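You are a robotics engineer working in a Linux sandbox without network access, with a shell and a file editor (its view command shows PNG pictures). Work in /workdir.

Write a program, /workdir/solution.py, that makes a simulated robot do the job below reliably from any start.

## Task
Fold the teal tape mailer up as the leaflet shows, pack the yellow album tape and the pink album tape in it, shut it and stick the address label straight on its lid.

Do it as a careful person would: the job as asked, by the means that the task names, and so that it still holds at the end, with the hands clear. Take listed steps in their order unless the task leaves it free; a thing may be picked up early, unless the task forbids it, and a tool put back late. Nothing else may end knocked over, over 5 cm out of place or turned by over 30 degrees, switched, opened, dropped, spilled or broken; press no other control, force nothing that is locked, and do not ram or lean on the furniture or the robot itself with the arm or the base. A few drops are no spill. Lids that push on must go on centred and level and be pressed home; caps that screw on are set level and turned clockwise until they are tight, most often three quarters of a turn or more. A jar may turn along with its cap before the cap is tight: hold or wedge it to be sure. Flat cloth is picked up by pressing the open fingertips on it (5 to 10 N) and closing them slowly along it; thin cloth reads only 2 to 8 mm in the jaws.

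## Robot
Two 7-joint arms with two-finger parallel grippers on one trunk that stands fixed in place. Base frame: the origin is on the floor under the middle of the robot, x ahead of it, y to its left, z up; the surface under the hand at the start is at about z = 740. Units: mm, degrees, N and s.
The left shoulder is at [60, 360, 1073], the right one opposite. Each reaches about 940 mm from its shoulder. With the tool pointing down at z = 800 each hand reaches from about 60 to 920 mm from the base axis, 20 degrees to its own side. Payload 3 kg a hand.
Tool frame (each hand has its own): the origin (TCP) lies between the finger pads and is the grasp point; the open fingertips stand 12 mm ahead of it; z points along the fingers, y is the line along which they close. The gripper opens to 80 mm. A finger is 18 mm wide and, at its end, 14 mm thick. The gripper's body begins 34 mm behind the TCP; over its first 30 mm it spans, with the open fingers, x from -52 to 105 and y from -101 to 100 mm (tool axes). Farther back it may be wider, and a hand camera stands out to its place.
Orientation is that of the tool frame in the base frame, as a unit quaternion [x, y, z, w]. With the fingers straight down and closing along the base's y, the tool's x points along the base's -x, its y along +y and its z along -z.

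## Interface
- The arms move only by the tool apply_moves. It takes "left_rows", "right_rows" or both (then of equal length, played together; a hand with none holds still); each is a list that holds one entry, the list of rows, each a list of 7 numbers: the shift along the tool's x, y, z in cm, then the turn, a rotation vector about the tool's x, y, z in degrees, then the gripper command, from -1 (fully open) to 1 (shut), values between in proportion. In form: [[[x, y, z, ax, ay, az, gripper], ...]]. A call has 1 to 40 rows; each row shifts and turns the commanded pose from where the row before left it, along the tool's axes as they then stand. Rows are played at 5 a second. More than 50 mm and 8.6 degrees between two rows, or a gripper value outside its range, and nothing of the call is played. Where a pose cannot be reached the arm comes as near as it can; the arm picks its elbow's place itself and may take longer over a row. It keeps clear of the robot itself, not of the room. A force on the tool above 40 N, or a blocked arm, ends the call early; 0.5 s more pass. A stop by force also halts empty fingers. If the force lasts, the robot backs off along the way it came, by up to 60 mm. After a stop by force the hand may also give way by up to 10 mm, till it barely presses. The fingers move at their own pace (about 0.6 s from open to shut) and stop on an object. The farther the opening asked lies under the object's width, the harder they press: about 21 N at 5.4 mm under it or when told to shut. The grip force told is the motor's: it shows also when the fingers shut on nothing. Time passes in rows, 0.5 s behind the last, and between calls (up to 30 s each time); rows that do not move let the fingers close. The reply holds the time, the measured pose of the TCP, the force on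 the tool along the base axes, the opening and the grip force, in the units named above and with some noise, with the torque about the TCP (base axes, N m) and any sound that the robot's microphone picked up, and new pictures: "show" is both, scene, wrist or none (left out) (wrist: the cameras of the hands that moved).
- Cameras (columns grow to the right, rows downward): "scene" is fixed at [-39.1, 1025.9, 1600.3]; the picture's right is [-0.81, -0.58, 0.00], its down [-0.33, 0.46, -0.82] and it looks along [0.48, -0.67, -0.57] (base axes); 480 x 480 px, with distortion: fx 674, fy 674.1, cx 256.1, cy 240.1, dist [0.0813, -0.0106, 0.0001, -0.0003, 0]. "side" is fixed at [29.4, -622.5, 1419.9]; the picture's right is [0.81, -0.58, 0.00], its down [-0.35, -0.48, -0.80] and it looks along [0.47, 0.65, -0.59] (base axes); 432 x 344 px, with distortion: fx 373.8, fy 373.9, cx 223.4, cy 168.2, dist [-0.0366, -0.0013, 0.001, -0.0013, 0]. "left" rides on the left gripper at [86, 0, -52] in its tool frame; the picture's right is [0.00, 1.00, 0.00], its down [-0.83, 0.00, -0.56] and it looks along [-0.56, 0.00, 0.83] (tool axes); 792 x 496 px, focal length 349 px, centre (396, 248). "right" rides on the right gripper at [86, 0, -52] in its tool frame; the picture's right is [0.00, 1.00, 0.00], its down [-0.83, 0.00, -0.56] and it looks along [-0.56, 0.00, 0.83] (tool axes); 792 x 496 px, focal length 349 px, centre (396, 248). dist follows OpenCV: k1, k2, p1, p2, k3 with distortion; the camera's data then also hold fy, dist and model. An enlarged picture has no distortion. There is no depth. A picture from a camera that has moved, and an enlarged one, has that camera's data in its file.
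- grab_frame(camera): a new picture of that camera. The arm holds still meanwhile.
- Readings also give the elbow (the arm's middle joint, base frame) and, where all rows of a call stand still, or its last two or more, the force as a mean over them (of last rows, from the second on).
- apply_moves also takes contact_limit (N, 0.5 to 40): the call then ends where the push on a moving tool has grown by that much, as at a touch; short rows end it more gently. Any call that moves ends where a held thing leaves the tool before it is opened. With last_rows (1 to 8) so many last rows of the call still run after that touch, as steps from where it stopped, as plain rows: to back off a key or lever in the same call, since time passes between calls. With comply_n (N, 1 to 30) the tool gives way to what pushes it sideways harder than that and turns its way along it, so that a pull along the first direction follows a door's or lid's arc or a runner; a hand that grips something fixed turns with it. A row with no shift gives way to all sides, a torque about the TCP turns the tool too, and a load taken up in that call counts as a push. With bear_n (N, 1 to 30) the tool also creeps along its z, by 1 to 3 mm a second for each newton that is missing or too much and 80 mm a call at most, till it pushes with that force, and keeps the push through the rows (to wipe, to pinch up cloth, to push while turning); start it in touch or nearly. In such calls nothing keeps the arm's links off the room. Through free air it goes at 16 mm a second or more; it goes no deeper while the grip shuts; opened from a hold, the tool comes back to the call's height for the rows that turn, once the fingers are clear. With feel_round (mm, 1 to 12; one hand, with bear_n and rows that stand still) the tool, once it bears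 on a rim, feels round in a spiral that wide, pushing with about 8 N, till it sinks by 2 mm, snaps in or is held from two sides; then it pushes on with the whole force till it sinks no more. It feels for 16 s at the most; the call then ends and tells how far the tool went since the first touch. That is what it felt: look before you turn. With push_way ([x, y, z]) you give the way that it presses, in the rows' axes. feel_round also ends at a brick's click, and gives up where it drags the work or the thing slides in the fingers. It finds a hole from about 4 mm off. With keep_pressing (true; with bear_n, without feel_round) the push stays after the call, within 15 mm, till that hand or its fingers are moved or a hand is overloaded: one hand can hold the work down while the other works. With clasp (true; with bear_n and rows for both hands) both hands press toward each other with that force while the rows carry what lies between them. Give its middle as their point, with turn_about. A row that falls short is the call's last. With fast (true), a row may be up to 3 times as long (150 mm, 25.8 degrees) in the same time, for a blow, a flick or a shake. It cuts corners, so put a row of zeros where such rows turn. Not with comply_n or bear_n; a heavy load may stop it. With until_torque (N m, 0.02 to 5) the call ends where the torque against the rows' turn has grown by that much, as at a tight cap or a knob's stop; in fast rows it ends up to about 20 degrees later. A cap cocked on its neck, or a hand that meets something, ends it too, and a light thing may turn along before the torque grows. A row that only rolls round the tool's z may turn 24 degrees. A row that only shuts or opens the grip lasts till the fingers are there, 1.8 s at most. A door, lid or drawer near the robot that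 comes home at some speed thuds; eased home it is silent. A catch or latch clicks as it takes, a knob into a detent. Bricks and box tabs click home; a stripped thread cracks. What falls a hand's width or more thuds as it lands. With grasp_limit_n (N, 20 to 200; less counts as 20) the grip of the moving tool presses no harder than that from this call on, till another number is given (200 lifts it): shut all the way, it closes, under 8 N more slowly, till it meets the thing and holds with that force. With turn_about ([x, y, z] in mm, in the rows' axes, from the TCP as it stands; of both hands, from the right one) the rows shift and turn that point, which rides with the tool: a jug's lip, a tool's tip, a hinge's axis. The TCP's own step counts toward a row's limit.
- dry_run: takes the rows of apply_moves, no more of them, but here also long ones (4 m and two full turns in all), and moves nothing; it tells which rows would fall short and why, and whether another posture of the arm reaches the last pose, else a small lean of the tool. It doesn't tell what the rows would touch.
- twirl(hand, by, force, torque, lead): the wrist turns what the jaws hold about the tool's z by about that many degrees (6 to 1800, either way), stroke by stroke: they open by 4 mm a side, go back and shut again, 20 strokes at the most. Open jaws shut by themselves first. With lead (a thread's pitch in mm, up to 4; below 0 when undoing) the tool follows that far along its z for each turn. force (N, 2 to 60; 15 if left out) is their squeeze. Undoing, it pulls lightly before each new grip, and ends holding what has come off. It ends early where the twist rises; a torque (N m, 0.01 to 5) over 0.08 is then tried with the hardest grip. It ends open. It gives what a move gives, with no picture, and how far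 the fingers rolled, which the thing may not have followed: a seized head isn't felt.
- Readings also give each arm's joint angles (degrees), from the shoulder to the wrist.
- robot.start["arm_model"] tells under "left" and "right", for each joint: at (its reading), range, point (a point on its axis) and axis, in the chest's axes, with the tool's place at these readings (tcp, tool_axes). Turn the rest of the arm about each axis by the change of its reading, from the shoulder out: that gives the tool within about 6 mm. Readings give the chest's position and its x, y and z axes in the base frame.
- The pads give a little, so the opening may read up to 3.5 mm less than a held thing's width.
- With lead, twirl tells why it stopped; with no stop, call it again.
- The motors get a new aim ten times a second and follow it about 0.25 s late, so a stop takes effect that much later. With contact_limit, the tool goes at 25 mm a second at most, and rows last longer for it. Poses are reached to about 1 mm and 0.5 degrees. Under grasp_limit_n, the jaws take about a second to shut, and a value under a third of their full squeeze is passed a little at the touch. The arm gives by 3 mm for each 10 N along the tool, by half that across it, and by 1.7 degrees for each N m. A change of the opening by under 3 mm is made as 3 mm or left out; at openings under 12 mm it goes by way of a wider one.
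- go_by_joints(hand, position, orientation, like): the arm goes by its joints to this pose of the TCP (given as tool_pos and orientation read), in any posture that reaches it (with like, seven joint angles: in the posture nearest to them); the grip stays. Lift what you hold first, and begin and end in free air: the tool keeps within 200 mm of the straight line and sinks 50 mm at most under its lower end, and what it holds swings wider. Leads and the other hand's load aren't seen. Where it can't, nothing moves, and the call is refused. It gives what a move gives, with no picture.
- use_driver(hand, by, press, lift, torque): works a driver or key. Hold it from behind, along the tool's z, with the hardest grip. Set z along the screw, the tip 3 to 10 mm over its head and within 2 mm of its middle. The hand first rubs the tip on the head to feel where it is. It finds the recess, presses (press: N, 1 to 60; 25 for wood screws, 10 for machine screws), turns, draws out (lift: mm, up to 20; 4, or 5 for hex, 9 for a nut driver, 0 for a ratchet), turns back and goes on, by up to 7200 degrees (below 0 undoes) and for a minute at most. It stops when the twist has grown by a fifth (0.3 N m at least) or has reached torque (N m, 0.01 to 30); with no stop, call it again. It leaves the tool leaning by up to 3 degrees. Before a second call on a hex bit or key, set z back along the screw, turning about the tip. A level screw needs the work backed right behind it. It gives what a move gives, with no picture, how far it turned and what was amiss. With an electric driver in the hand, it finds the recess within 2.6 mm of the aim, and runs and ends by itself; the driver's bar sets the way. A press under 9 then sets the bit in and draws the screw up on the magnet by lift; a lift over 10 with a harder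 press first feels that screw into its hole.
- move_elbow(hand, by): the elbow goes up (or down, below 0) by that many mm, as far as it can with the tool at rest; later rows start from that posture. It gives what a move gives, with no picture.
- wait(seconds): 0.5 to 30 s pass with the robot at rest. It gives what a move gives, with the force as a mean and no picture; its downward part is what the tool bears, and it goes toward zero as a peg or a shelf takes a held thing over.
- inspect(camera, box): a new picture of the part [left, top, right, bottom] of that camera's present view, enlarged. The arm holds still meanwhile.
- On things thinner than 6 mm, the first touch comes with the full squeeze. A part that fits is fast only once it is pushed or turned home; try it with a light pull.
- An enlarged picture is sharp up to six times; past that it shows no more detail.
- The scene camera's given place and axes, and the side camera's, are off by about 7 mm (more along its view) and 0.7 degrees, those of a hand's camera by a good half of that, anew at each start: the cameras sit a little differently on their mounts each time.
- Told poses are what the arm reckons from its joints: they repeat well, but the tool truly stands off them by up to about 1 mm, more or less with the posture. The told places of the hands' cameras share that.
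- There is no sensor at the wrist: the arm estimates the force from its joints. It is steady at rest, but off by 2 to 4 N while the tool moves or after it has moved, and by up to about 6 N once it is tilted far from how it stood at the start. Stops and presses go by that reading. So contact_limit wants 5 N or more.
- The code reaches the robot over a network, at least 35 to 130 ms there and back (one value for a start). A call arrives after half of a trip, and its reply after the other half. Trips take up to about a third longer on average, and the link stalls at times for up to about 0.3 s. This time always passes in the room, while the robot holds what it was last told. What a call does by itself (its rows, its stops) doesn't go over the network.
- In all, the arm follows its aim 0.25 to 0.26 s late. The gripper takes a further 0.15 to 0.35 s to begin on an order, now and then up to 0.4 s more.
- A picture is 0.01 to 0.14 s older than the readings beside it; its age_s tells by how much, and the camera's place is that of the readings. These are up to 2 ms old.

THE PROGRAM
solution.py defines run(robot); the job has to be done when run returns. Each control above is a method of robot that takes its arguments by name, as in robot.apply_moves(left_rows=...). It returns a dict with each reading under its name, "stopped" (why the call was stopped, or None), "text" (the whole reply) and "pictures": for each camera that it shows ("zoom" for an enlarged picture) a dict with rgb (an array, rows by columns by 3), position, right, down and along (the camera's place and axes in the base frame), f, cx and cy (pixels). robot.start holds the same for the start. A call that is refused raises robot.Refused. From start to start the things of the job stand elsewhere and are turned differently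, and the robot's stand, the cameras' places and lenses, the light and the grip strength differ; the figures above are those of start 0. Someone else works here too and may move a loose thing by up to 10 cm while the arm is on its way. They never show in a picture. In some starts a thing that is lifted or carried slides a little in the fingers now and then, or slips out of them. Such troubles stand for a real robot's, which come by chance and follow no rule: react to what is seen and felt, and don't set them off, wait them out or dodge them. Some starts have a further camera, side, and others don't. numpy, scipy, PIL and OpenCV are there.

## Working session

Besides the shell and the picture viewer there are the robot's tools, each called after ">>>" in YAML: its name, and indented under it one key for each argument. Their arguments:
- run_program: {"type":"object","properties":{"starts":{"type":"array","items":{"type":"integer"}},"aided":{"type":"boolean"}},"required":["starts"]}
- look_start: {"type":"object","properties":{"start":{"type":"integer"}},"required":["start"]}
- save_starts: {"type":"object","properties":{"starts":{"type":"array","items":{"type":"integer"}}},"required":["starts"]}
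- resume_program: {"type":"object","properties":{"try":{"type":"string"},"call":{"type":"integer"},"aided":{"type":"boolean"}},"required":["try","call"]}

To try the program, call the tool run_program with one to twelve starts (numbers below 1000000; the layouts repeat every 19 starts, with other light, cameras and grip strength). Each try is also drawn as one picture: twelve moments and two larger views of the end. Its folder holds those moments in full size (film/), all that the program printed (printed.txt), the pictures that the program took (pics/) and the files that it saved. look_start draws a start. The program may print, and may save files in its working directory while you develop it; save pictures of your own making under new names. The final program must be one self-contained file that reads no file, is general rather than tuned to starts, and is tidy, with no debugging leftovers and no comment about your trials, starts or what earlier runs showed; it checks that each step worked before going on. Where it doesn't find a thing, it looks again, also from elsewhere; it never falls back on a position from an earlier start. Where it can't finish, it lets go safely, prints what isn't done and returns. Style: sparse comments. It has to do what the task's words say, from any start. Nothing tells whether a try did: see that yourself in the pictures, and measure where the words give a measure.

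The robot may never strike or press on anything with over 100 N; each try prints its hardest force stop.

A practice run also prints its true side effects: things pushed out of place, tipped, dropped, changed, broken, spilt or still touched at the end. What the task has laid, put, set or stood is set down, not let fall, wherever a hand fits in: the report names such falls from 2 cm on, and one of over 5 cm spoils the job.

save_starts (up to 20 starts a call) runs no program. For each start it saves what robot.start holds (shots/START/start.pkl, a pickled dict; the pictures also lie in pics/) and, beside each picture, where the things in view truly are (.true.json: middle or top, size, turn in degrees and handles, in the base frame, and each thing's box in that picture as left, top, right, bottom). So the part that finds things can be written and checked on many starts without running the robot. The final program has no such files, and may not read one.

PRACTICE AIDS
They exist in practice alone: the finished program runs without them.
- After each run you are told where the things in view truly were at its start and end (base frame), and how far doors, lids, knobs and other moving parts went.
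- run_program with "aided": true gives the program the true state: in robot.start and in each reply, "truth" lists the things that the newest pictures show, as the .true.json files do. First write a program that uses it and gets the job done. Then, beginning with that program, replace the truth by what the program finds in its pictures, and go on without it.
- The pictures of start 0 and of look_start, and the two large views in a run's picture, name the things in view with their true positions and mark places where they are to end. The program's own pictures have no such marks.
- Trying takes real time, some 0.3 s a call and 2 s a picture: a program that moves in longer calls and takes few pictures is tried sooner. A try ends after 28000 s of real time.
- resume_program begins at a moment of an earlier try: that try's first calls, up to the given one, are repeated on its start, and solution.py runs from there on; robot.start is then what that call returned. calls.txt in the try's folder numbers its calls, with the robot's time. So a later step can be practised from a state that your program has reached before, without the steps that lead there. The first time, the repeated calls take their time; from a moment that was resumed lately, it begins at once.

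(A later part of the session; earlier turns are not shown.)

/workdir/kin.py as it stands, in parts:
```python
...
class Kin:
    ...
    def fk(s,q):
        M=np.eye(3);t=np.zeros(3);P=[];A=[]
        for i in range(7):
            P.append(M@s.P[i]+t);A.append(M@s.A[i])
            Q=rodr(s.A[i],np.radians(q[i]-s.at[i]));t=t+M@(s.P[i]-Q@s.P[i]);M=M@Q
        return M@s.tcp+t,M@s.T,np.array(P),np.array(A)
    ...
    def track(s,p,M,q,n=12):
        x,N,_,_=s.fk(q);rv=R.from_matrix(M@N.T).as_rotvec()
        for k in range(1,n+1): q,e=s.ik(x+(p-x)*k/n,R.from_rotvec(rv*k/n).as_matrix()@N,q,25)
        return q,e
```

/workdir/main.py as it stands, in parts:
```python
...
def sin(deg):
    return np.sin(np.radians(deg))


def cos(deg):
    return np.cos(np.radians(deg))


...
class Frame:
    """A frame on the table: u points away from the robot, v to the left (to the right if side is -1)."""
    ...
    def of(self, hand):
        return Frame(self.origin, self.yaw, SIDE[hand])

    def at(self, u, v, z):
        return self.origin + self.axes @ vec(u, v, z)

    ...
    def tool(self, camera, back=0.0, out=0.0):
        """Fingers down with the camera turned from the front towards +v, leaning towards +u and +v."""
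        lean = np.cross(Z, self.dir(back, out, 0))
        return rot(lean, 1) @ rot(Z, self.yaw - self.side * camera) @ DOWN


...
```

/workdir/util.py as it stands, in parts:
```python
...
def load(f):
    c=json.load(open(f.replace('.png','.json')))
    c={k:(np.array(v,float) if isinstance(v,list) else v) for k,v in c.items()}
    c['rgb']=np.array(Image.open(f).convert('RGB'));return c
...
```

View /workdir/start0/pics/000_scene.png

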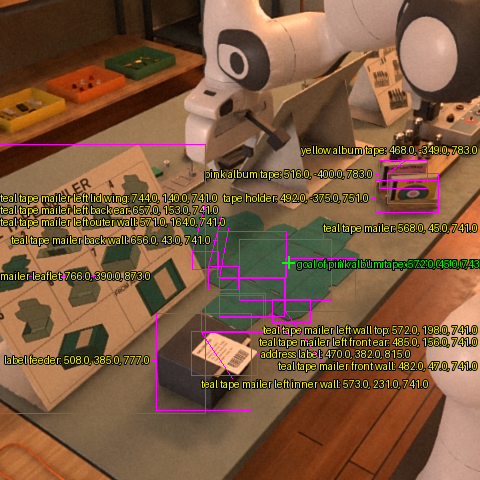

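```bash
cd /workdir; sed -n '/^def experiment/,$p' runs/021_start0/solution.py; cat runs/021_start0/printed.txt; python3 -c "
import pickle
L=pickle.load(open('runs/022_start0/log.pkl','rb'))
print(len(L))
import collections,re
for l in L[:12]: print(l['fix'],l['p'].round(0),l['d'].round(2),l['text'][:300].replace('\n',' | '))
"
```

```text
def experiment(j):
    j.truebox(); drag(j,(405,10),0)
    L,R=j.box.of('left'),j.box.of('right')
    ML=L.tool(0,back=12); MR=R.tool(90)
    j.go({'left':[tip(L.at(100,22,80),ML,80)]+press(L,100,22,ML,80,4.7,8),'right':[tip(R.at(-140,25,120),R.tool(60),0),tip(R.at(-140,25,30),MR)]})
    j.tell('hold','left')
    j.mark('held')
    j.go({'right':press(R,-140,25,MR,0,0,1)+[tip(R.at(-128,25,-0.5),MR,speed=12)]}); j.tell('push','right')
    def E(a,r): return R.at(56.5-r*cos(a),25,r*sin(a))
    for a,s in ((3,12),(10,40),(20,60),(30,60)):
        j.go({'right':[tip(E(a,170.5-a/20)+R.dir(-14,0,0),MR,speed=s)]}); j.tell(f'a{a}','right')
    j.arms.wait(2)
    MS=R.tool(90,back=-30); fr=across(MS,R.dir(-1,0,0))
    def pad(p,w,d=0,**k): return tip(p-fr*w/2+d*MS[:,2],MS,w,**k)
    j.go({'right':[tip(R.at(-135,25,60),MR),pad(R.at(-140,60,45),80),pad(R.at(-138,60,10),80,speed=80)]}); j.tell('hop','right')
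    def E(a,r): return R.at(56.5-r*cos(a),60,1.4+r*sin(a))
    j.go({'right':[pad(R.at(-108,60,10),80,speed=60)]}); j.tell('under','right')
    for a in (12,20,28,37):
        j.go({'right':[pad(E(a,174),80,21,speed=60)]}); j.tell(f's{a}','right')
    j.go({'right':[pad(E(37,174),w,21,speed=60) for w in(60,40,20)]+[pad(E(37,167)+fr*1.4,0,21,speed=15,rest=3)]}); j.tell('pinch','right','left')
    j.zoom('side',size=450)
    j.mark('pinch')
    MV=L.tool(0)
    j.go({'left':[tip(L.at(100,22,20),ML),tip(L.at(205,22,25),MV)]+press(L,205,22,MV,80,2.8,7)}); j.tell('moved','right','left')
    def T(a,lean=0,low=0): 
        M=R.tool(90,back=lean); return tip(R.at(56.5-113*cos(a),60,1.4+113*sin(a)-low)-40*M[:,2],M,speed=90)
    for a,l in ((35,-22),(50,-10),(70,0),(90,0)):
        j.go({'right':[T(a,l)]}); j.tell(f'T{a}','right')
    j.go({'left':[tip(L.at(215,40,60),MV),tip(L.at(150,200,300),MV)]}); j.tell('left off','right')
    for a in (105,120,130,140):
        j.go({'right':[T(a-7,0,1),T(a,0,1)]}); j.tell(f'T{a}','right')
    j.arms.wait(5); j.zoom('side',size=450)
    for a,l,lo in ((120,0,0),(100,-20,-3),(80,-45,-8),(60,-40,0),(40,-25,0),(20,-10,0),(0,0,0)):
        j.go({'right':[T(a,l,lo)]}); j.tell(f'T{a}','right')
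    j.mark('turned')
[454.  15. 740.] 1.0
hold #2 t12 L(101.4,21.6,4.7) F(-4,3,21) w79.9 box(1,-0,2) y0 t0
[ck held #2]
push #3 t15 R(-130.0,-25.7,0.0) F(-4,-2,-0) w0.0 box(1,-0,2) y0 t0
a3 #4 t16 R(-129.5,-25.9,8.7) F(-4,-2,-3) w0.0 box(1,-1,4) y0 t3 bw=3
a10 #5 t18 R(-126.8,-25.8,30.3) F(-4,-2,-2) w0.0 box(2,-0,11) y0 t9 bw=9 fw=3
a20 #6 t19 R(-119.9,-26.1,57.6) F(-7,-3,-2) w0.0 box(4,-1,21) y0 t17 bw=13 fw=5 lid=3
FAILED right hand out of reach, approached as far as the arm can: row 3 (row 3: the arm would meet the other arm; short by 10.0 mm and 0.0 degrees)
fail #7 t20 L(102.6,21.3,5.1) F(-1,2,19) w79.9 R(-112.1,-26.2,75.5) F(-8,-4,0) w0.0 box(6,-1,26) y0 t22 bw=20 fw=7 lid=2
160
left [ 360. -200.  952.] [ 0.46  0.8  -0.38] right hand would fall short: row 19, 20, 21, 22, 23, 24, 25, 26, 27, 28, 29, 30, 31, 32, 33, 34, 35, 36, 37, 38, 39, 40 (row 19: the arm would meet the other arm; short by 8.0 mm and 0.0 degrees; no clear posture reaches the last pose from here)
left [ 360. -200.  952.] [ 0.76  0.62 -0.2 ] right hand would fall short: row 27, 28, 29, 30, 31, 32, 33, 34, 35, 36, 37, 38, 39, 40 (row 27: the arm would meet the other arm; short by 3.0 mm and 0.0 degrees; no clear posture reaches the last pose from here; it does with the tool turned by [30.0, 0.0, 0.0] degrees about the base axes)
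left [ 360. -200.  952.] [ 0.72  0.68 -0.14] right hand would fall short: row 23, 24, 25, 26, 27, 28, 29, 30, 31, 32, 33, 34, 35, 36, 37, 38, 39, 40 (row 23: the arm would meet the other arm; short by 7.0 mm and 0.0 degrees; no clear posture reaches the last pose from here)
left [ 360. -200.  952.] [ 0.07  0.98 -0.19] right hand would fall short: row 18, 19, 20, 21, 22, 23, 24, 25, 26, 27, 28, 29, 30, 31, 32, 33, 34, 35, 36, 37, 38, 39, 40 (row 18: the arm would meet the other arm; short by 8.0 mm and 0.0 degrees; no clear posture reaches the last pose from here; it does with the tool turned by [0.0, -30.0, 0.0] 
left [ 460. -200.  902.] [-0.02  0.99 -0.16] right hand would fall short: row 15, 16, 17, 18, 19, 20, 21, 22, 23, 24, 25, 26, 27, 28, 29, 30, 31, 32, 33, 34, 35, 36, 37, 38, 39, 40 (row 15: the arm would meet the other arm; short by 4.0 mm and 0.0 degrees; no clear posture reaches the last pose from here; it does with the tool turned by [-15.0
left [ 460. -200.  902.] [ 0.14  0.99 -0.1 ] right hand would fall short: row 16, 17, 18, 19, 20, 21, 22, 23, 24, 25, 26, 27, 28, 29, 30, 31, 32, 33, 34, 35, 36, 37, 38, 39, 40 (row 16: the arm would meet the other arm; short by 8.0 mm and 0.0 degrees; no clear posture reaches the last pose from here; it does with the tool turned by [0.0, -30.
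left [ 460. -200.  902.] [-0.17  0.96  0.2 ] right hand would fall short: row 12, 13, 14, 15, 16, 17, 18, 19, 20, 21, 22, 23, 24, 25, 26, 27, 28, 29, 30, 31, 32, 33, 34, 35, 36, 37, 38, 39, 40 (row 12: the arm would meet the other arm; short by 7.0 mm and 0.0 degrees; no clear posture reaches the last pose from here; it does with the tool turn
left [ 460. -200.  902.] [-0.07  0.93  0.36] right hand would fall short: row 11, 12, 13, 14, 15, 16, 17, 18, 19, 20, 21, 22, 23, 24, 25, 26, 27, 28, 29, 30, 31, 32, 33, 34, 35, 36, 37, 38, 39, 40 (row 11: the arm would meet the other arm; short by 8.0 mm and 0.0 degrees; no clear posture reaches the last pose from here)
left [ 560. -200.  882.] [0.25 0.96 0.1 ] right hand would fall short: row 18, 19, 20, 21, 22, 23, 24, 25, 26, 27, 28, 29, 30, 31, 32, 33, 34, 35, 36, 37, 38, 39, 40 (row 18: the arm would meet the other arm; short by 7.0 mm and 0.0 degrees; no clear posture reaches the last pose from here)
left [ 560. -200.  882.] [-0.47  0.79  0.4 ] right hand would fall short: row 20, 21, 22, 23, 24, 25, 26, 27, 28, 29, 30, 31, 32, 33, 34, 35, 36, 37, 38, 39, 40 (row 20: the arm would meet the other arm; short by 5.0 mm and 0.0 degrees; no clear posture reaches the last pose from here)
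left [ 560. -200.  882.] [-0.27  0.94  0.19] right hand would fall short: row 18, 19, 20, 21, 22, 23, 24, 25, 26, 27, 28, 29, 30, 31, 32, 33, 34, 35, 36, 37, 38, 39, 40 (row 18: the arm would meet the other arm; short by 5.0 mm and 0.0 degrees; no clear posture reaches the last pose from here)
left [ 560. -200.  882.] [0.05 0.92 0.38] right hand would fall short: row 18, 19, 20, 21, 22, 23, 24, 25, 26, 27, 28, 29, 30, 31, 32, 33, 34, 35, 36, 37, 38, 39, 40 (row 18: the arm would meet the other arm; short by 8.0 mm and 0.0 degrees; no clear posture reaches the last pose from here)
```

```bash
cd /workdir; ls v | head -100; ls runs/021_start0 runs/021_start0/film; python3 -c "
import pickle
S=pickle.load(open('shots/0/start.pkl','rb'))
print(S.keys()); print(S['arm_model'])"
```

```text
a.png
b.png
lay.png
runs/021_start0:
calls.txt
ck_held.pkl
film
film.png
pics
printed.txt
solution.py

runs/021_start0/film:
00_0s.png
01_0s.png
02_7s.png
03_7s.png
04_7s.png
05_7s.png
06_15s.png
07_15s.png
08_15s.png
09_15s.png
10_20s.png
11_20s.png
dict_keys(['stopped', 'text', 'clock', 'left_tool_pos', 'left_orientation', 'left_force', 'left_moment', 'left_width', 'left_grip_force', 'left_joint angles', 'left_elbow', 'right_tool_pos', 'right_orientation', 'right_force', 'right_moment', 'right_width', 'right_grip_force', 'right_joint angles', 'right_elbow', 'chest position', 'chest axes', 'pictures', 'arm_model'])
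{'left': {'at': [11.86, 4.08, 6.02, 117.05, -0.49, 58.89, 18.12], 'range': [[-164.0, 164.0], [-99.0, 99.0], [-164.0, 164.0], [6.0, 174.0], [-164.0, 164.0], [-33.0, 179.0], [-209.0, 119.0]], 'point': [[60.0, 360.0, 0.0], [60.0, 360.0, 0.0], [82.0, 355.4, 315.2], [160.3, 330.1, 309.4], [513.5, 215.2, 181.6], [513.5, 215.2, 181.6], [597.2, 187.8, 74.6]], 'axis': [[0.0, 0.0, -1.0], [0.2055, 0.9786, 0.0], [-0.0696, 0.0146, -0.9975], [0.3068, 0.9517, -0.0075], [-0.8137, 0.2664, 0.5166], [0.311, 0.9504, -0.0002], [0.0, 0.0002, 1.0]], 'slides': [False, False, False, False, False, False, False], 'tcp': [597.2, 187.8, -25.4], 'tool_axes': [[-1.0, -0.0001, 0.0], [-0.0001, 1.0, -0.0002], [0.0, -0.0002, -1.0]]}, 'right': {'at': [7.43, -26.39, 6.01, 148.01, 3.14, 58.34, 11.07], 'range': [[-164.0, 164.0], [-99.0, 99.0], [-164.0, 164.0], [6.0, 174.0], [-164.0, 164.0], [-33.0, 179.0], [-209.0, 119.0]], 'point': [[60.0, -360.0, 0.0], [60.0, -360.0, 0.0], [-79.3, -378.2, 283.1], [-7.5, -360.1, 319.5], [354.6, -284.0, 187.8], [354.6, -284.0, 187.8], [440.8, -266.9, 80.8]], 'axis': [[0.0, 0.0, 1.0], [-0.1294, 0.9916, 0.0], [-0.4408, -0.0575, 0.8958], [-0.2217, 0.974, -0.0466], [0.8347, 0.1648, -0.5255], [-0.1938, 0.9811, 0.0], [-0.0006, -0.0001, -1.0]], 'slides': [False, False, False, False, False, False, False], 'tcp': [440.8, -267.0, -19.2], 'tool_axes': [[-1.0, -0.0019, 0.0006], [-0.0019, 1.0, -0.0001], [-0.0006, -0.0001, -1.0]]}}
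```

```bash
cd /workdir; cat > an22.py <<'E'
import pickle,re,numpy as np
from kin import *
L=pickle.load(open('runs/022_start0/log.pkl','rb'))
K={h:Kin(h) for h in('left','right')}
def segd(a,b,c,d):
    s=np.linspace(0,1,21)[:,None]
    P=a+(b-a)*s;Q=c+(d-c)*s
    D=np.linalg.norm(P[:,None]-Q[None],axis=2);return D.min()
out=[]
for l in L:
    m=re.search(r'\(row (\d+): the arm would meet the other arm; short by ([\d.]+)',l['text'])
    if not m: print('--',l['text'][:150]); continue
    n,s=int(m[1]),float(m[2])
    pb=l['p']+l['d']*(8*n-s)
    q,e=K[l['mov']].track(pb,l['M'],np.array(l['qm']),10)
    xf,Mf,Pf,Af=K[l['fix']].fk(l['qf']); xm,Mm,Pm,Am=K[l['mov']].fk(q)
    def parts(x,M,P): return {'hand':(x-35*M[:,2],P[6]),'w':(P[6],P[5]),'fore':(P[5],P[3])}
    a,b=parts(xf,Mf,Pf),parts(xm,Mm,Pm)
    D={(i,k):segd(*a[i],*b[k]) for i in a for k in b}
    k=min(D,key=D.get)
    out.append(dict(l,q=q,pb=pb,n=n,s=s))
    print(l['fix'],n,s,(xm-xf).round(0),k,round(D[k]),'hh',round(D['hand','hand']),'ww',round(D['w','w']),'ff',round(D['fore','fore']))
pickle.dump(out,open('an22.pkl','wb'))
E
python3 an22.py | head -170
```

```text
left 19 8.0 [-133. -105.   16.] ('w', 'hand') 166 hh 169 ww 166 ff 252
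left 27 3.0 [-37. -88.  29.] ('hand', 'hand') 96 hh 96 ww 100 ff 197
left 23 7.0 [-72. -99.  46.] ('hand', 'hand') 123 hh 123 ww 128 ff 222
left 18 8.0 [-190.  -87.   45.] ('w', 'hand') 192 hh 209 ww 192 ff 274
left 15 4.0 [-102. -105.    2.] ('w', 'hand') 146 hh 147 ww 146 ff 237
left 16 8.0 [ -83. -102.    9.] ('hand', 'hand') 131 hh 131 ww 132 ff 226
left 12 7.0 [-115. -134.   38.] ('w', 'hand') 177 hh 177 ww 178 ff 269
left 11 8.0 [-106. -146.   49.] ('hand', 'hand') 180 hh 180 ww 184 ff 275
left 18 7.0 [ 34. -88.  15.] ('hand', 'hand') 95 hh 95 ww 96 ff 194
left 20 5.0 [-72. -98.  63.] ('hand', 'hand') 122 hh 122 ww 130 ff 226
left 18 5.0 [-37. -89.  27.] ('hand', 'hand') 96 hh 96 ww 100 ff 202
left 18 8.0 [  7. -94.  52.] ('hand', 'hand') 95 hh 95 ww 108 ff 204
left 24 6.0 [-75. -96.  28.] ('hand', 'hand') 127 hh 127 ww 138 ff 239
left 21 8.0 [ -53. -110.   65.] ('hand', 'hand') 128 hh 128 ww 151 ff 248
left 19 5.0 [ -1. -90.  69.] ('hand', 'hand') 96 hh 96 ww 127 ff 225
left 18 7.0 [  -4. -101.   57.] ('hand', 'hand') 108 hh 108 ww 132 ff 231
left 17 4.0 [-143.  -96.   93.] ('w', 'hand') 175 hh 185 ww 187 ff 293
left 20 8.0 [ -47. -102.  100.] ('w', 'hand') 122 hh 122 ww 144 ff 256
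left 17 8.0 [-138.  -97.  103.] ('w', 'hand') 171 hh 182 ww 184 ff 292
left 20 7.0 [ -54. -104.   79.] ('hand', 'hand') 124 hh 124 ww 144 ff 259
left 27 8.0 [-134.  -65.   49.] ('hand', 'hand') 165 hh 165 ww 170 ff 263
left 27 8.0 [-87. -96.  17.] ('hand', 'hand') 137 hh 137 ww 149 ff 256
left 24 7.0 [-159.  -81.   72.] ('hand', 'hand') 198 hh 198 ww 199 ff 292
left 32 8.0 [-22. -95.  32.] ('hand', 'hand') 102 hh 102 ww 112 ff 227
left 25 3.0 [ -7. -88.  30.] ('hand', 'hand') 91 hh 91 ww 100 ff 222
-- every row is in reach
left 23 6.0 [-31. -98.  36.] ('hand', 'hand') 109 hh 109 ww 120 ff 237
left 24 5.0 [-120.  -77.  -15.] ('hand', 'hand') 151 hh 151 ww 166 ff 262
left 24 8.0 [ 17. -86.  58.] ('hand', 'hand') 87 hh 87 ww 104 ff 215
left 26 8.0 [-103.  -88.  -10.] ('hand', 'hand') 143 hh 143 ww 156 ff 261
left 22 5.0 [-10. -89.   0.] ('hand', 'hand') 91 hh 91 ww 96 ff 222
-- every row is in reach
-- every row is in reach
left 22 6.0 [ 20. -98.  24.] ('hand', 'hand') 105 hh 105 ww 119 ff 249
left 23 8.0 [ 41. -88.  66.] ('hand', 'hand') 95 hh 95 ww 125 ff 240
left 31 4.0 [-65. -61. -15.] ('hand', 'hand') 101 hh 101 ww 121 ff 250
left 30 8.0 [  -5. -102.   33.] ('hand', 'hand') 107 hh 107 ww 125 ff 232
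-- every row is in reach
left 29 8.0 [-45. -85.  34.] ('hand', 'hand') 112 hh 112 ww 137 ff 249
left 26 7.0 [-102.  -82.   54.] ('hand', 'hand') 155 hh 155 ww 181 ff 286
left 21 6.0 [ -93. -102.   64.] ('hand', 'hand') 138 hh 138 ww 146 ff 240
left 22 6.0 [-118.  -92.   22.] ('w', 'hand') 149 hh 150 ww 149 ff 238
left 24 8.0 [-161.  -78.    3.] ('w', 'hand') 175 hh 179 ww 175 ff 254
left 21 6.0 [-126.  -93.   45.] ('w', 'hand') 155 hh 156 ww 155 ff 246
left 17 4.0 [ -32. -138.   41.] ('hand', 'hand') 142 hh 142 ww 148 ff 208
left 18 8.0 [ -49. -128.   55.] ('hand', 'hand') 137 hh 137 ww 148 ff 211
left 24 6.0 [-40. -82. -32.] ('hand', 'hand') 91 hh 91 ww 96 ff 161
left 23 8.0 [-73. -83. -29.] ('hand', 'hand') 110 hh 110 ww 114 ff 180
left 22 5.0 [-36. -83. -12.] ('hand', 'hand') 91 hh 91 ww 91 ff 172
left 21 7.0 [  7. -91. -28.] ('hand', 'hand') 92 hh 92 ww 94 ff 166
left 22 4.0 [ 42. -83. -13.] ('hand', 'w') 89 hh 93 ww 89 ff 157
left 22 8.0 [ 22. -89.  43.] ('hand', 'hand') 91 hh 91 ww 101 ff 171
left 34 7.0 [-102.  -53.  -15.] ('hand', 'hand') 119 hh 119 ww 125 ff 212
left 23 8.0 [ 39. -81.  87.] ('hand', 'hand') 98 hh 98 ww 136 ff 214
left 23 8.0 [  5. -86.  32.] ('hand', 'hand') 92 hh 92 ww 108 ff 202
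left 23 7.0 [ -39. -108.   78.] ('hand', 'hand') 121 hh 121 ww 151 ff 235
left 22 6.0 [-135.  -86.   95.] ('w', 'hand') 166 hh 173 ww 181 ff 283
left 25 8.0 [-109.  -83.   47.] ('hand', 'hand') 147 hh 147 ww 161 ff 260
-- right hand would fall short: row 30, 31, 32, 33, 34, 35, 36, 37, 38, 39, 40 (row 30: the arm would meet the robot's body; short by 8.0 mm and 0.0 degr
left 24 3.0 [-92. -90.  48.] ('hand', 'hand') 137 hh 137 ww 153 ff 251
left 31 5.0 [-14. -46. -16.] ('hand', 'hand') 55 hh 55 ww 74 ff 207
-- every row is in reach
-- every row is in reach
left 26 8.0 [-56. -57.  50.] ('hand', 'hand') 84 hh 84 ww 104 ff 246
-- right hand would fall short: row 26, 27, 28, 29, 30, 31, 32, 33, 34, 35, 36, 37, 38, 39, 40 (row 26: the arm would meet the robot's body; short by 4.0
left 20 8.0 [-80. -92.  16.] ('hand', 'hand') 123 hh 123 ww 129 ff 261
-- right hand would fall short: row 30, 31, 32, 33, 34, 35, 36, 37, 38, 39, 40 (row 30: the arm would meet the robot's body; short by 7.0 mm and 0.0 degr
left 19 6.0 [-90. -98.  30.] ('hand', 'hand') 133 hh 133 ww 141 ff 274
left 30 6.0 [ 34. -14.  33.] ('hand', 'hand') 62 hh 62 ww 89 ff 177
left 28 8.0 [-85. -47. -20.] ('hand', 'hand') 89 hh 89 ww 89 ff 228
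left 31 5.0 [-127.  -39.   19.] ('hand', 'hand') 113 hh 113 ww 117 ff 251
left 29 4.0 [ 14. -18.  35.] ('hand', 'hand') 50 hh 50 ww 79 ff 184
left 34 8.0 [-130.  -66.   50.] ('hand', 'hand') 138 hh 138 ww 157 ff 303
left 29 8.0 [-28. -46.  94.] ('hand', 'hand') 87 hh 87 ww 136 ff 261
-- every row is in reach
left 33 8.0 [  0. -17. -48.] ('hand', 'hand') 41 hh 41 ww 66 ff 190
-- right hand would fall short: row 37 (row 37: the arm would meet the robot's body; short by 6.0 mm and 0.0 degrees; another posture of the arm reaches 
left 26 8.0 [-64. -57. 110.] ('hand', 'hand') 106 hh 106 ww 154 ff 282
left 29 4.0 [  1. -67.  79.] ('hand', 'hand') 97 hh 97 ww 124 ff 254
left 35 8.0 [-11. -50. -10.] ('hand', 'hand') 61 hh 61 ww 77 ff 228
right 7 4.0 [-194.  176.   42.] ('fore', 'hand') 193 hh 262 ww 208 ff 233
right 8 7.0 [-170.  177.   49.] ('fore', 'hand') 187 hh 246 ww 195 ff 231
right 7 8.0 [-186.  176.   65.] ('fore', 'hand') 183 hh 256 ww 198 ff 234
right 9 8.0 [-165.  177.   39.] ('fore', 'hand') 191 hh 242 ww 197 ff 229
right 6 8.0 [-97. 183.   6.] ('w', 'hand') 192 hh 207 ww 192 ff 219
right 6 8.0 [-100.  183.    6.] ('w', 'hand') 192 hh 208 ww 192 ff 220
right 6 8.0 [-107.  182.   16.] ('w', 'hand') 190 hh 211 ww 190 ff 220
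right 6 5.0 [-80. 186.   4.] ('w', 'hand') 191 hh 202 ww 191 ff 219
right 11 7.0 [  6. 142. -20.] ('hand', 'hand') 142 hh 142 ww 144 ff 214
right 11 8.0 [ 21. 144.  -7.] ('hand', 'hand') 146 hh 146 ww 146 ff 217
right 8 8.0 [-33. 175.  -5.] ('w', 'hand') 175 hh 178 ww 175 ff 239
right 11 8.0 [ 11. 145. -22.] ('hand', 'hand') 145 hh 145 ww 146 ff 217
right 16 8.0 [ 54. 115.  -4.] ('hand', 'hand') 132 hh 132 ww 142 ff 232
right 16 6.0 [-23. 141.   8.] ('hand', 'hand') 148 hh 148 ww 157 ff 242
right 19 8.0 [ 11. 104. -17.] ('hand', 'hand') 112 hh 112 ww 123 ff 215
right 18 8.0 [33. 92. 75.] ('hand', 'hand') 104 hh 104 ww 129 ff 212
right 8 6.0 [-113.  181.  101.] ('fore', 'hand') 177 hh 222 ww 181 ff 271
right 6 8.0 [-143.  182.  130.] ('fore', 'hand') 180 hh 247 ww 195 ff 281
right 7 7.0 [-115.  185.  109.] ('fore', 'hand') 181 hh 229 ww 186 ff 277
right 7 8.0 [-116.  186.  110.] ('fore', 'hand') 181 hh 229 ww 187 ff 278
right 15 8.0 [-171.  156.   50.] ('fore', 'hand') 200 hh 243 ww 219 ff 252
right 15 4.0 [-151.  159.   52.] ('fore', 'hand') 196 hh 232 ww 208 ff 251
right 18 8.0 [-109.  165.   70.] ('fore', 'hand') 182 hh 212 ww 186 ff 248
right 15 8.0 [-194.  151.   50.] ('fore', 'hand') 203 hh 259 ww 232 ff 252
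right 13 8.0 [-80. 168.  10.] ('w', 'hand') 190 hh 191 ww 190 ff 229
right 12 5.0 [-56. 184.  21.] ('w', 'hand') 194 hh 197 ww 194 ff 234
right 14 5.0 [-130.  159.   -2.] ('hand', 'hand') 212 hh 212 ww 212 ff 241
right 15 4.0 [-129.  156.  -25.] ('hand', 'hand') 208 hh 208 ww 216 ff 239
right 11 8.0 [-29. 185.   9.] ('hand', 'hand') 190 hh 190 ww 190 ff 218
right 14 8.0 [-58. 174. -20.] ('hand', 'hand') 186 hh 186 ww 192 ff 218
right 12 8.0 [-40. 183.  20.] ('w', 'hand') 189 hh 191 ww 189 ff 224
right 12 8.0 [-38. 183.  20.] ('w', 'hand') 188 hh 190 ww 188 ff 222
right 14 8.0 [ 36. 161.  56.] ('hand', 'hand') 168 hh 168 ww 180 ff 207
right 14 8.0 [ 44. 159.  44.] ('hand', 'hand') 167 hh 167 ww 179 ff 200
right 18 8.0 [-23. 153.  34.] ('hand', 'hand') 164 hh 164 ww 171 ff 212
right 16 6.0 [  8. 151.  37.] ('hand', 'hand') 158 hh 158 ww 167 ff 200
right 18 6.0 [-139.  146.   61.] ('fore', 'hand') 191 hh 225 ww 213 ff 251
right 17 8.0 [-73. 167.  80.] ('fore', 'hand') 183 hh 201 ww 187 ff 256
right 17 4.0 [-143.  146.   73.] ('fore', 'hand') 185 hh 230 ww 212 ff 249
right 18 6.0 [-96. 158.  56.] ('fore', 'hand') 191 hh 204 ww 197 ff 255
right 11 4.0 [-115.  181.   68.] ('w', 'hand') 180 hh 214 ww 180 ff 245
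right 12 8.0 [-107.  182.   60.] ('w', 'hand') 181 hh 211 ww 181 ff 244
right 11 7.0 [-158.  172.   47.] ('fore', 'hand') 186 hh 234 ww 188 ff 244
right 11 8.0 [-125.  180.   61.] ('w', 'hand') 182 hh 219 ww 182 ff 246
right 10 8.0 [-111.  180.   18.] ('w', 'hand') 190 hh 211 ww 190 ff 245
right 7 7.0 [-98. 204.  31.] ('w', 'hand') 207 hh 226 ww 207 ff 266
right 10 8.0 [-75. 184.   9.] ('w', 'hand') 188 hh 199 ww 188 ff 241
right 8 8.0 [-71. 206.  33.] ('w', 'hand') 205 hh 218 ww 205 ff 263
right 11 8.0 [-40. 180.  -4.] ('w', 'hand') 182 hh 184 ww 182 ff 232
right 12 7.0 [-11. 163. -21.] ('hand', 'hand') 164 hh 164 ww 165 ff 204
right 11 7.0 [-23. 172.  -5.] ('w', 'hand') 172 hh 173 ww 172 ff 219
right 19 8.0 [ 35. 111. -14.] ('hand', 'hand') 116 hh 116 ww 117 ff 150
right 24 8.0 [33. 78. -4.] ('hand', 'hand') 90 hh 90 ww 101 ff 124
right 18 8.0 [-23. 147.  70.] ('w', 'hand') 153 hh 155 ww 163 ff 240
right 21 8.0 [ 12. 100.  50.] ('hand', 'hand') 107 hh 107 ww 122 ff 178
right 18 6.0 [-23. 142.  36.] ('hand', 'hand') 150 hh 150 ww 157 ff 224
right 9 4.0 [-123.  184.  127.] ('fore', 'hand') 183 hh 236 ww 190 ff 264
right 14 7.0 [-139.  170.   68.] ('fore', 'hand') 183 hh 228 ww 189 ff 256
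right 10 8.0 [-144.  180.  127.] ('fore', 'hand') 182 hh 245 ww 195 ff 264
right 15 8.0 [-90. 174.  68.] ('w', 'hand') 176 hh 202 ww 176 ff 247
right 17 7.0 [-73. 131.  37.] ('w', 'hand') 157 hh 157 ww 158 ff 232
right 17 8.0 [-71. 131.  46.] ('w', 'hand') 156 hh 157 ww 158 ff 234
right 13 7.0 [-124.  149.   50.] ('w', 'hand') 174 hh 196 ww 174 ff 258
right 13 5.0 [-134.  149.   43.] ('w', 'hand') 174 hh 200 ww 174 ff 257
right 15 8.0 [-81. 133.  30.] ('w', 'hand') 158 hh 160 ww 159 ff 231
right 16 8.0 [-68. 130. -11.] ('hand', 'hand') 150 hh 150 ww 157 ff 220
right 14 8.0 [-122.  146.   -9.] ('w', 'hand') 178 hh 190 ww 178 ff 242
right 16 8.0 [-71. 131. -15.] ('hand', 'hand') 152 hh 152 ww 158 ff 220
right 26 7.0 [-0. 42.  1.] ('hand', 'hand') 53 hh 53 ww 76 ff 147
right 32 8.0 [ 56.   3. -37.] ('hand', 'hand') 69 hh 69 ww 71 ff 127
right 18 4.0 [-75. 129. -25.] ('hand', 'hand') 152 hh 152 ww 159 ff 232
right 27 8.0 [ 8. 35. -8.] ('hand', 'hand') 49 hh 49 ww 74 ff 139
right 33 8.0 [-38.  41. -67.] ('hand', 'hand') 71 hh 71 ww 103 ff 218
right 26 5.0 [-72.  98.  15.] ('hand', 'hand') 129 hh 129 ww 141 ff 244
right 27 7.0 [-65.  90.  -6.] ('hand', 'hand') 118 hh 118 ww 134 ff 232
right 30 7.0 [-4. 24. 64.] ('hand', 'hand') 61 hh 61 ww 101 ff 205
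right 14 4.0 [-80. 153. 111.] ('w', 'hand') 179 hh 195 ww 185 ff 277
right 12 5.0 [-126.  157.  112.] ('w', 'hand') 182 hh 217 ww 186 ff 286
right 21 8.0 [-32. 122. 110.] ('w', 'hand') 152 hh 157 ww 166 ff 248
right 14 5.0 [-143.  150.   88.] ('w', 'hand') 176 hh 216 ww 178 ff 280
```

```bash
cd /workdir; cat > geo.py <<'E'
import numpy as np,itertools
from scipy.optimize import nnls
from kin import *
def boxp(x,y,z): return np.array(list(itertools.product(x,y,z)),float)
def cyl(a,b,r,n=12):
    a,b=np.array(a,float),np.array(b,float);d=(b-a)/np.linalg.norm(b-a);e=np.cross(d,[.3,.5,.8]);e/=np.linalg.norm(e);f=np.cross(d,e)
    t=np.arange(n)*2*np.pi/n;c=r*(np.cos(t)[:,None]*e+np.sin(t)[:,None]*f);return np.r_[a+c,b+c]
def dist(A,B):
    D=(A[:,None]-B[None]).reshape(-1,3);big=1e4
    w,_=nnls(np.r_[D.T,np.full((1,len(D)),big)],np.array([0,0,0,big]));return np.linalg.norm(D.T@w/w.sum())
def hand(w):
    o={}
    for s,n in((1,'f+'),(-1,'f-')):
        o[n]=boxp((-9,9),(s*w/2,s*(w/2+14)),(12,-5.3))
        o[n+'u']=np.r_[boxp((-9,9),(s*w/2,s*(w/2+14)),(-5.3,)),boxp((-10,10),(s*w/2,s*(w/2+26.5)),(-23,-35))]
    o['body']=np.r_[boxp((-19,19),(-101,100),(-35,)),boxp((-22,22),(-103,100),(-60,-95)),boxp((-31,31),(-30,30),(-60,-100))]
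    o['cam']=boxp((70,105),(-18,18),(-36,-70))
    o['brk']=boxp((20,90),(-10,10),(-62,-75))
    o['l7']=cyl((0,0,-100),(0,0,-160),44)
    return o
def place(o,p,M): return {k:p+v@M.T for k,v in o.items()}
def arm(K,q,w,sgn=1):
    x,M,P,A=K.fk(q);o=place(hand(w),x,M)
    y=A[5]*sgn;z=P[5]-P[3];a=A[4]*np.sign(A[4]@z)
    t=-M[:,2];c7=x+t*210
    o['l6a']=cyl(c7-t*50,c7+t*82,46);o['l6b']=cyl(P[5]-y*44,P[5]+y*56,48)
    o['l6']=np.r_[o.pop('l6a'),o.pop('l6b')]
    o['l5p']=np.r_[cyl(P[5]+y*55,P[5]+y*125,50),cyl(P[5]-a*140+y*50,P[5]-a*140+y*100,25)]
    o['l5']=cyl(P[5]-a*170,P[5]-a*330,56)
    return o
def closest(a,b,lim=120):
    best=(1e9,)
    for i,A in a.items():
        for k,B in b.items():
            gap=np.linalg.norm(np.maximum(0,np.maximum(A.min(0)-B.max(0),B.min(0)-A.max(0))))
            if gap<min(best[0],lim): best=min(best,(round(dist(A,B),1),i,k))
    return best
E
cat > an22b.py <<'E'
from geo import *
import pickle
L=pickle.load(open('an22.pkl','rb'));K={h:Kin(h) for h in('left','right')}
for l in L[::2]:
    print(l['fix'],closest(arm(K[l['fix']],l['qf'],0),arm(K[l['mov']],l['q'],0)),closest(arm(K[l['fix']],l['qf'],0),{k:v for k,v in arm(K[l['mov']],l['q'],0).items() if k[:2] not in('l5','l6')}), np.round(l['qf']))
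E
python3 an22b.py
```

```text
left (np.float64(5.4), 'body', 'body') (np.float64(5.4), 'body', 'body') [ 24.  24.  11. 116.  -6.  40.  39.]
left (np.float64(0.0), 'body', 'body') (np.float64(0.0), 'body', 'body') [ 24.  24.  11. 116.  -6.  40.  39.]
left (np.float64(0.0), 'cam', 'body') (np.float64(0.0), 'cam', 'body') [ 24.  24.  11. 116.  -7.  40.  39.]
left (np.float64(16.6), 'cam', 'body') (np.float64(16.6), 'cam', 'body') [ 24.  24.  11. 116.  -7.  40.  39.]
left (np.float64(0.0), 'body', 'f+u') (np.float64(0.0), 'body', 'f+u') [ 24.  24.  11. 116.  -7.  40.  39.]
left (np.float64(0.0), 'body', 'f-u') (np.float64(0.0), 'body', 'f-u') [ 24.  24.  11. 116.  -7.  40.  39.]
left (np.float64(0.0), 'body', 'body') (np.float64(0.0), 'body', 'body') [ 24.  24.  11. 116.  -7.  40.  39.]
left (np.float64(0.0), 'body', 'f+') (np.float64(0.0), 'body', 'f+') [ 24.  24.  11. 116.  -7.  40.  39.]
left (np.float64(52.9), 'l6', 'body') (np.float64(52.9), 'l6', 'body') [ 24.  24.  11. 115.  -6.  40.  39.]
left (np.float64(50.3), 'l6', 'body') (np.float64(50.3), 'l6', 'body') [ 24.  24.  11. 115.  -6.  40.  39.]
left (np.float64(28.8), 'l7', 'body') (np.float64(28.8), 'l7', 'body') [ -12.   28.   46.  116.  -14.   58. -129.]
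left (np.float64(60.7), 'l7', 'body') (np.float64(60.7), 'l7', 'body') [ -12.   28.   46.  116.  -14.   58. -129.]
left (np.float64(0.0), 'body', 'f+u') (np.float64(0.0), 'body', 'f+u') [ -12.   28.   46.  116.  -14.   58. -129.]
left (np.float64(76.5), 'l6', 'l6') (np.float64(78.7), 'body', 'body') [ -12.   28.   46.  116.  -14.   58. -129.]
left (np.float64(0.0), 'body', 'body') (np.float64(0.0), 'body', 'body') [ -12.   28.   46.  116.  -14.   58. -129.]
left (np.float64(0.0), 'body', 'f+u') (np.float64(0.0), 'body', 'f+u') [ -12.   28.   46.  116.  -14.   58. -129.]
left (np.float64(0.0), 'f+u', 'body') (np.float64(0.0), 'f+u', 'body') [ -12.   28.   46.  116.  -14.   58. -129.]
left (np.float64(0.0), 'body', 'body') (np.float64(0.0), 'body', 'body') [ -12.   28.   46.  116.  -14.   58. -129.]
left (np.float64(32.9), 'l6', 'body') (np.float64(32.9), 'l6', 'body') [  1.   7.  39. 141.  -7.  34. -45.]
left (np.float64(28.9), 'body', 'body') (np.float64(28.9), 'body', 'body') [  1.   7.  39. 141.  -7.  34. -45.]
left (np.float64(0.0), 'l7', 'body') (np.float64(0.0), 'l7', 'body') [  1.   7.  39. 141.  -7.  34. -45.]
left (np.float64(0.0), 'f-u', 'body') (np.float64(0.0), 'f-u', 'body') [  1.   7.  39. 141.  -7.  34. -45.]
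left (np.float64(0.0), 'l6', 'l5p') (np.float64(4.4), 'l7', 'l7') [  1.   7.  39. 141.  -7.  34. -45.]
left (np.float64(0.0), 'l7', 'l6') (np.float64(6.8), 'l7', 'l7') [  1.   7.  39. 141.  -7.  34. -45.]
left (np.float64(0.0), 'f-u', 'body') (np.float64(0.0), 'f-u', 'body') [  1.   7.  39. 141.  -7.  34. -45.]
left (np.float64(0.0), 'body', 'body') (np.float64(0.0), 'body', 'body') [  1.   7.  39. 141.  -7.  34. -45.]
left (np.float64(39.7), 'l6', 'body') (np.float64(39.7), 'l6', 'body') [  1.   7.  39. 141.  -7.  34. -45.]
left (np.float64(27.3), 'l6', 'body') (np.float64(27.3), 'l6', 'body') [  1.   7.  39. 141.  -7.  34. -45.]
left (np.float64(0.0), 'l6', 'l5p') (np.float64(0.4), 'body', 'f+') [ 11.   3.  22. 153. -62.  -1.  34.]
left (np.float64(0.0), 'body', 'body') (np.float64(0.0), 'body', 'body') [ 11.   3.  22. 153. -62.  -1.  34.]
left (np.float64(0.0), 'body', 'f+u') (np.float64(0.0), 'body', 'f+u') [ 11.   3.  22. 153. -62.  -1.  34.]
left (np.float64(0.0), 'body', 'f+u') (np.float64(0.0), 'body', 'f+u') [ 11.   3.  22. 153. -62.  -1.  34.]
left (np.float64(0.0), 'l6', 'l5p') (np.float64(15.1), 'body', 'f-') [ 11.   3.  22. 153. -62.  -1.  34.]
left (np.float64(17.8), 'body', 'f+') (np.float64(17.8), 'body', 'f+') [ 11.   3.  22. 153. -62.  -1.  35.]
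left (np.float64(0.0), 'body', 'body') (np.float64(0.0), 'body', 'body') [ 11.   3.  22. 153. -62.  -1.  35.]
right (np.float64(0.0), 'l5p', 'l7') (np.float64(0.0), 'l5p', 'l7') [-80. -71.  99. 109.  74.  76.  -7.]
right (np.float64(0.0), 'l5p', 'l7') (np.float64(0.0), 'l5p', 'l7') [-80. -71.  99. 109.  74.  76.  -7.]
right (np.float64(0.0), 'l5p', 'l6') (np.float64(1.9), 'l5p', 'l7') [-80. -71.  99. 109.  74.  76.  -7.]
right (np.float64(4.8), 'l5p', 'l6') (np.float64(7.1), 'l5p', 'l7') [-80. -71.  99. 109.  74.  76.  -7.]
right (np.float64(0.3), 'body', 'l7') (np.float64(0.3), 'body', 'l7') [-80. -71.  99. 109.  74.  76.  -7.]
right (np.float64(0.0), 'l5p', 'l6') (np.float64(0.4), 'body', 'l7') [-80. -71.  99. 109.  74.  76.  -7.]
right (np.float64(0.0), 'body', 'body') (np.float64(0.0), 'body', 'body') [-80. -71.  99. 109.  74.  76.  -7.]
right (np.float64(0.0), 'body', 'f-') (np.float64(0.0), 'body', 'f-') [-80. -71.  99. 109.  74.  76.  -7.]
right (np.float64(4.7), 'l5p', 'l7') (np.float64(4.7), 'l5p', 'l7') [-80. -71.  99. 109.  74.  76.  -7.]
right (np.float64(5.2), 'l5p', 'l7') (np.float64(5.2), 'l5p', 'l7') [-80. -71.  99. 109.  74.  76.  -7.]
right (np.float64(0.0), 'l5p', 'l6') (np.float64(17.8), 'l5p', 'l7') [ -87.  -49.  108.  112.   53.   78. -173.]
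right (np.float64(0.0), 'l5p', 'l6') (np.float64(41.1), 'l5p', 'l7') [ -87.  -49.  108.  112.   53.   78. -173.]
right (np.float64(6.6), 'l5p', 'l6') (np.float64(10.1), 'l5p', 'l7') [ -87.  -49.  108.  112.   53.   78. -173.]
right (np.float64(0.0), 'l5p', 'l6') (np.float64(60.4), 'l5p', 'l7') [ -87.  -49.  108.  112.   53.   78. -173.]
right (np.float64(0.0), 'l5p', 'l6') (np.float64(34.1), 'l5p', 'l7') [ -87.  -49.  108.  112.   53.   78. -173.]
right (np.float64(6.2), 'l5p', 'l6') (np.float64(9.3), 'l5p', 'l7') [ -87.  -49.  108.  112.   53.   78. -173.]
right (np.float64(17.4), 'l5p', 'l6') (np.float64(21.1), 'l5p', 'l7') [ -87.  -49.  108.  112.   53.   78. -173.]
right (np.float64(0.0), 'body', 'body') (np.float64(0.0), 'body', 'body') [ -87.  -49.  108.  112.   53.   78. -173.]
right (np.float64(0.0), 'l5p', 'l6') (np.float64(3.7), 'l5p', 'l7') [ -88.  -49.  108.  112.   53.   78. -173.]
right (np.float64(0.0), 'l5p', 'l6') (np.float64(5.2), 'l5p', 'body') [ -88.  -49.  108.  112.   53.   78. -173.]
right (np.float64(1.3), 'l5p', 'l6') (np.float64(3.3), 'l5p', 'l7') [-55. -60.  92. 134.  69.  68. -95.]
right (np.float64(0.0), 'l5p', 'l7') (np.float64(0.0), 'l5p', 'l7') [-55. -60.  92. 134.  69.  68. -95.]
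right (np.float64(23.6), 'l5p', 'l6') (np.float64(25.7), 'l5p', 'l7') [-55. -60.  92. 135.  69.  68. -95.]
right (np.float64(28.2), 'l5p', 'body') (np.float64(28.2), 'l5p', 'body') [-55. -60.  92. 135.  69.  68. -95.]
right (np.float64(0.0), 'l5p', 'l6') (np.float64(27.2), 'l5p', 'l7') [-55. -60.  92. 134.  69.  68. -95.]
right (np.float64(0.0), 'l5p', 'l6') (np.float64(31.2), 'l7', 'l7') [-55. -60.  92. 134.  69.  68. -95.]
right (np.float64(0.0), 'l5p', 'l7') (np.float64(0.0), 'l5p', 'l7') [-55. -60.  92. 135.  69.  68. -95.]
right (np.float64(0.0), 'l5p', 'l7') (np.float64(0.0), 'l5p', 'l7') [-55. -60.  92. 135.  69.  68. -95.]
right (np.float64(0.0), 'l5p', 'l6') (np.float64(1.6), 'l5p', 'l7') [-55. -60.  92. 135.  69.  68. -95.]
right (np.float64(0.0), 'l5p', 'l7') (np.float64(0.0), 'l5p', 'l7') [-55. -60.  92. 135.  69.  68. -95.]
right (np.float64(0.0), 'l5p', 'l7') (np.float64(0.0), 'l5p', 'l7') [-38. -63.  93. 150. 100.  49. -77.]
right (np.float64(0.0), 'l5p', 'l7') (np.float64(0.0), 'l5p', 'l7') [-38. -63.  93. 150. 100.  49. -77.]
right (np.float64(0.0), 'body', 'body') (np.float64(0.0), 'body', 'body') [-38. -63.  93. 150. 100.  49. -77.]
right (np.float64(0.0), 'body', 'body') (np.float64(0.0), 'body', 'body') [-38. -63.  93. 150. 100.  49. -77.]
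right (np.float64(0.0), 'f+', 'body') (np.float64(0.0), 'f+', 'body') [-38. -63.  93. 150. 100.  49. -77.]
right (np.float64(0.0), 'body', 'body') (np.float64(0.0), 'body', 'body') [-38. -63.  93. 150. 100.  49. -77.]
right (np.float64(0.0), 'l5p', 'l7') (np.float64(0.0), 'l5p', 'l7') [-38. -63.  93. 150. 100.  49. -77.]
right (np.float64(0.7), 'l7', 'body') (np.float64(0.7), 'l7', 'body') [-38. -63.  93. 150. 100.  49. -77.]
right (np.float64(11.6), 'l5p', 'l7') (np.float64(11.6), 'l5p', 'l7') [-38. -63.  93. 150. 100.  49. -77.]
right (np.float64(1.7), 'l5p', 'l7') (np.float64(1.7), 'l5p', 'l7') [-38. -63.  93. 150. 100.  49. -77.]
```

```bash
cd /workdir; cat > t1.py <<'E'
from geo import *
from main import *
K={h:Kin(h) for h in('left','right')}
def A(h,p,M,w):
    q,e=K[h].track(p-12*M[:,2],M,K[h].at,20); return arm(K[h],q,w),q.round(0),e
B=Frame((454,15,740),1);L,Rr=B.of('left'),B.of('right')
for nm,(lp,lM) in {'run21':(L.at(102,22,5),L.tool(0,12)),'cam90':(L.at(150,22,3),L.tool(90)),'cam90 out':(L.at(150,22,3),L.tool(90,0,15)),'cam170':(L.at(100,22,3),L.tool(170)),'cam130':(L.at(125,22,3),L.tool(130))}.items():
    a,q,e=A('left',lp,lM,80)
    print(nm,q,round(e,4))
    for u,v,z,bk in((-130,25,0,0),(-112,26,75,0),(-90,26,110,0),(-76,60,90,-30)):
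        b,q2,e2=A('right',Rr.at(u,v,z),Rr.tool(90,bk),0)
        print('  ',u,z,closest(a,b))
E
python3 t1.py
```

```text
run21 [ 22.  41.  10. 107.  -1.  42.  31.] 0.0
   -130 0 (np.float64(36.9), 'cam', 'body')
   -112 75 (np.float64(33.1), 'cam', 'body')
   -90 110 (np.float64(44.5), 'l6', 'body')
   -76 90 (np.float64(90.3), 'l6', 'body')
cam90 [ 15.  44.  15. 106. -20.  33. -46.] 0.0
   -130 0 (np.float64(74.1), 'body', 'body')
   -112 75 (np.float64(59.6), 'body', 'body')
   -90 110 (np.float64(59.6), 'body', 'body')
   -76 90 (np.float64(101.2), 'body', 'body')
cam90 out [  6.  45.  23. 112.  -5.  20. -63.] 0.0
   -130 0 (np.float64(77.3), 'body', 'body')
   -112 75 (np.float64(68.7), 'body', 'body')
   -90 110 (np.float64(67.6), 'body', 'body')
   -76 90 (np.float64(114.4), 'body', 'body')
cam170 [   9.   41.   22.  115.  -30.   30. -116.] 0.0
   -130 0 (np.float64(85.8), 'l7', 'body')
   -112 75 (np.float64(58.6), 'l6', 'body')
   -90 110 (np.float64(40.6), 'l6', 'body')
   -76 90 (np.float64(82.3), 'l6', 'body')
cam130 [ 12.  43.  19. 110. -25.  31. -81.] 0.0
   -130 0 (np.float64(93.8), 'body', 'body')
   -112 75 (np.float64(74.1), 'l6', 'body')
   -90 110 (np.float64(57.3), 'l6', 'body')
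   -76 90 (np.float64(100.3), 'l6', 'body')
```

View /workdir/runs/021_start0/film.png

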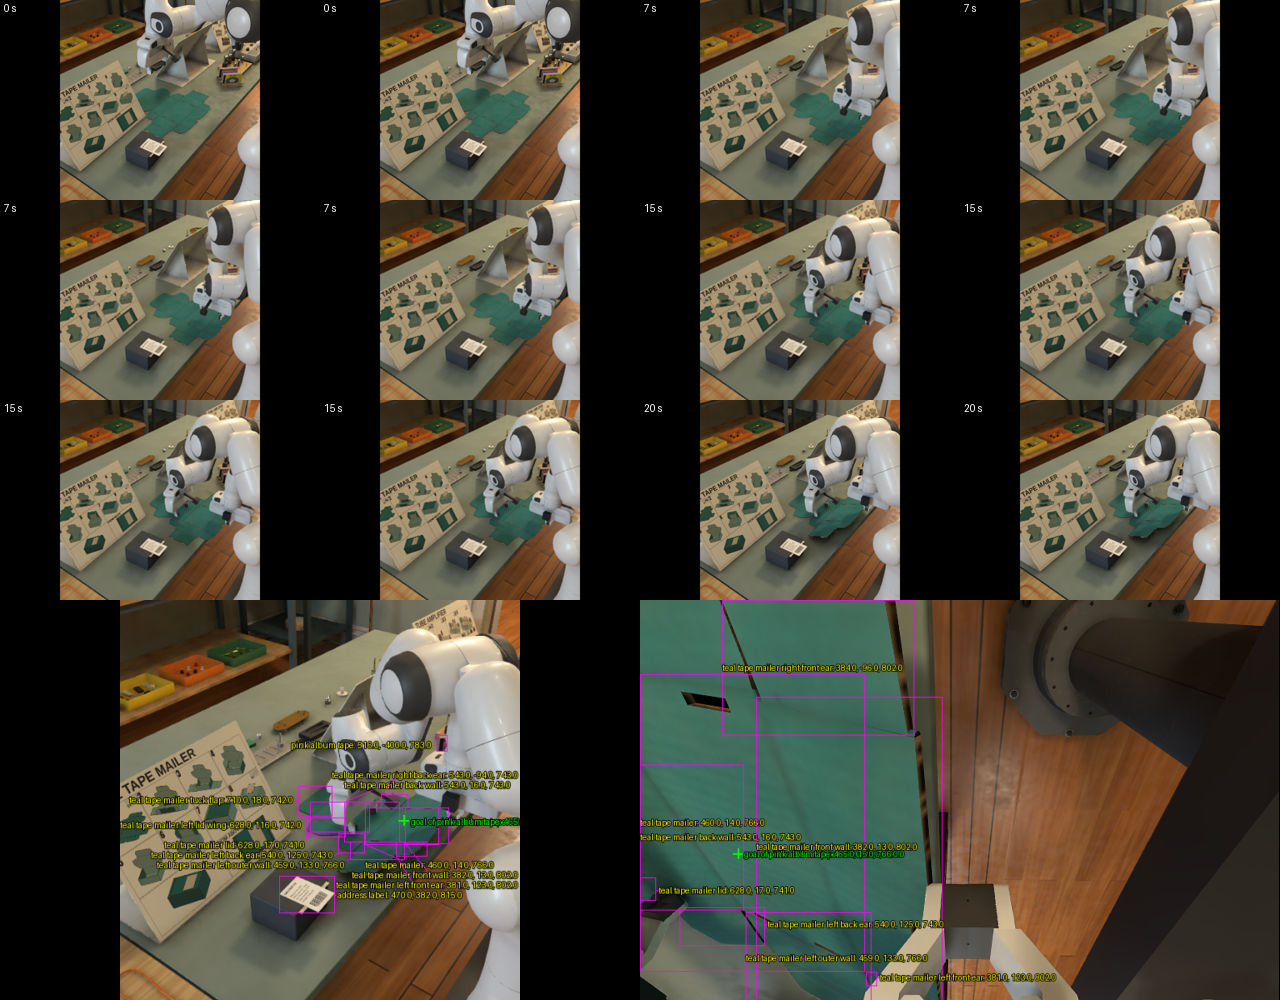

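```bash
cd /workdir; sed -n '/^CK=/,/^def experiment/p' runs/021_start0/solution.py
```

```text
CK=''
def drag(j,goal,yaw):
    f=j.box.of('left'); g=Frame((*goal,740),yaw)
    j.go({'left':[tip(f.at(0,0,60),f.tool(90),80)]+press(f,0,0,f.tool(90),80,2.8,5)+[tip(g.at(0,0,-2.2),g.tool(90),speed=80,rest=1),tip(g.at(0,0,30),g.tool(90))]})
    j.truebox(); print(j.box.origin,j.box.yaw)
def experiment(j):
```

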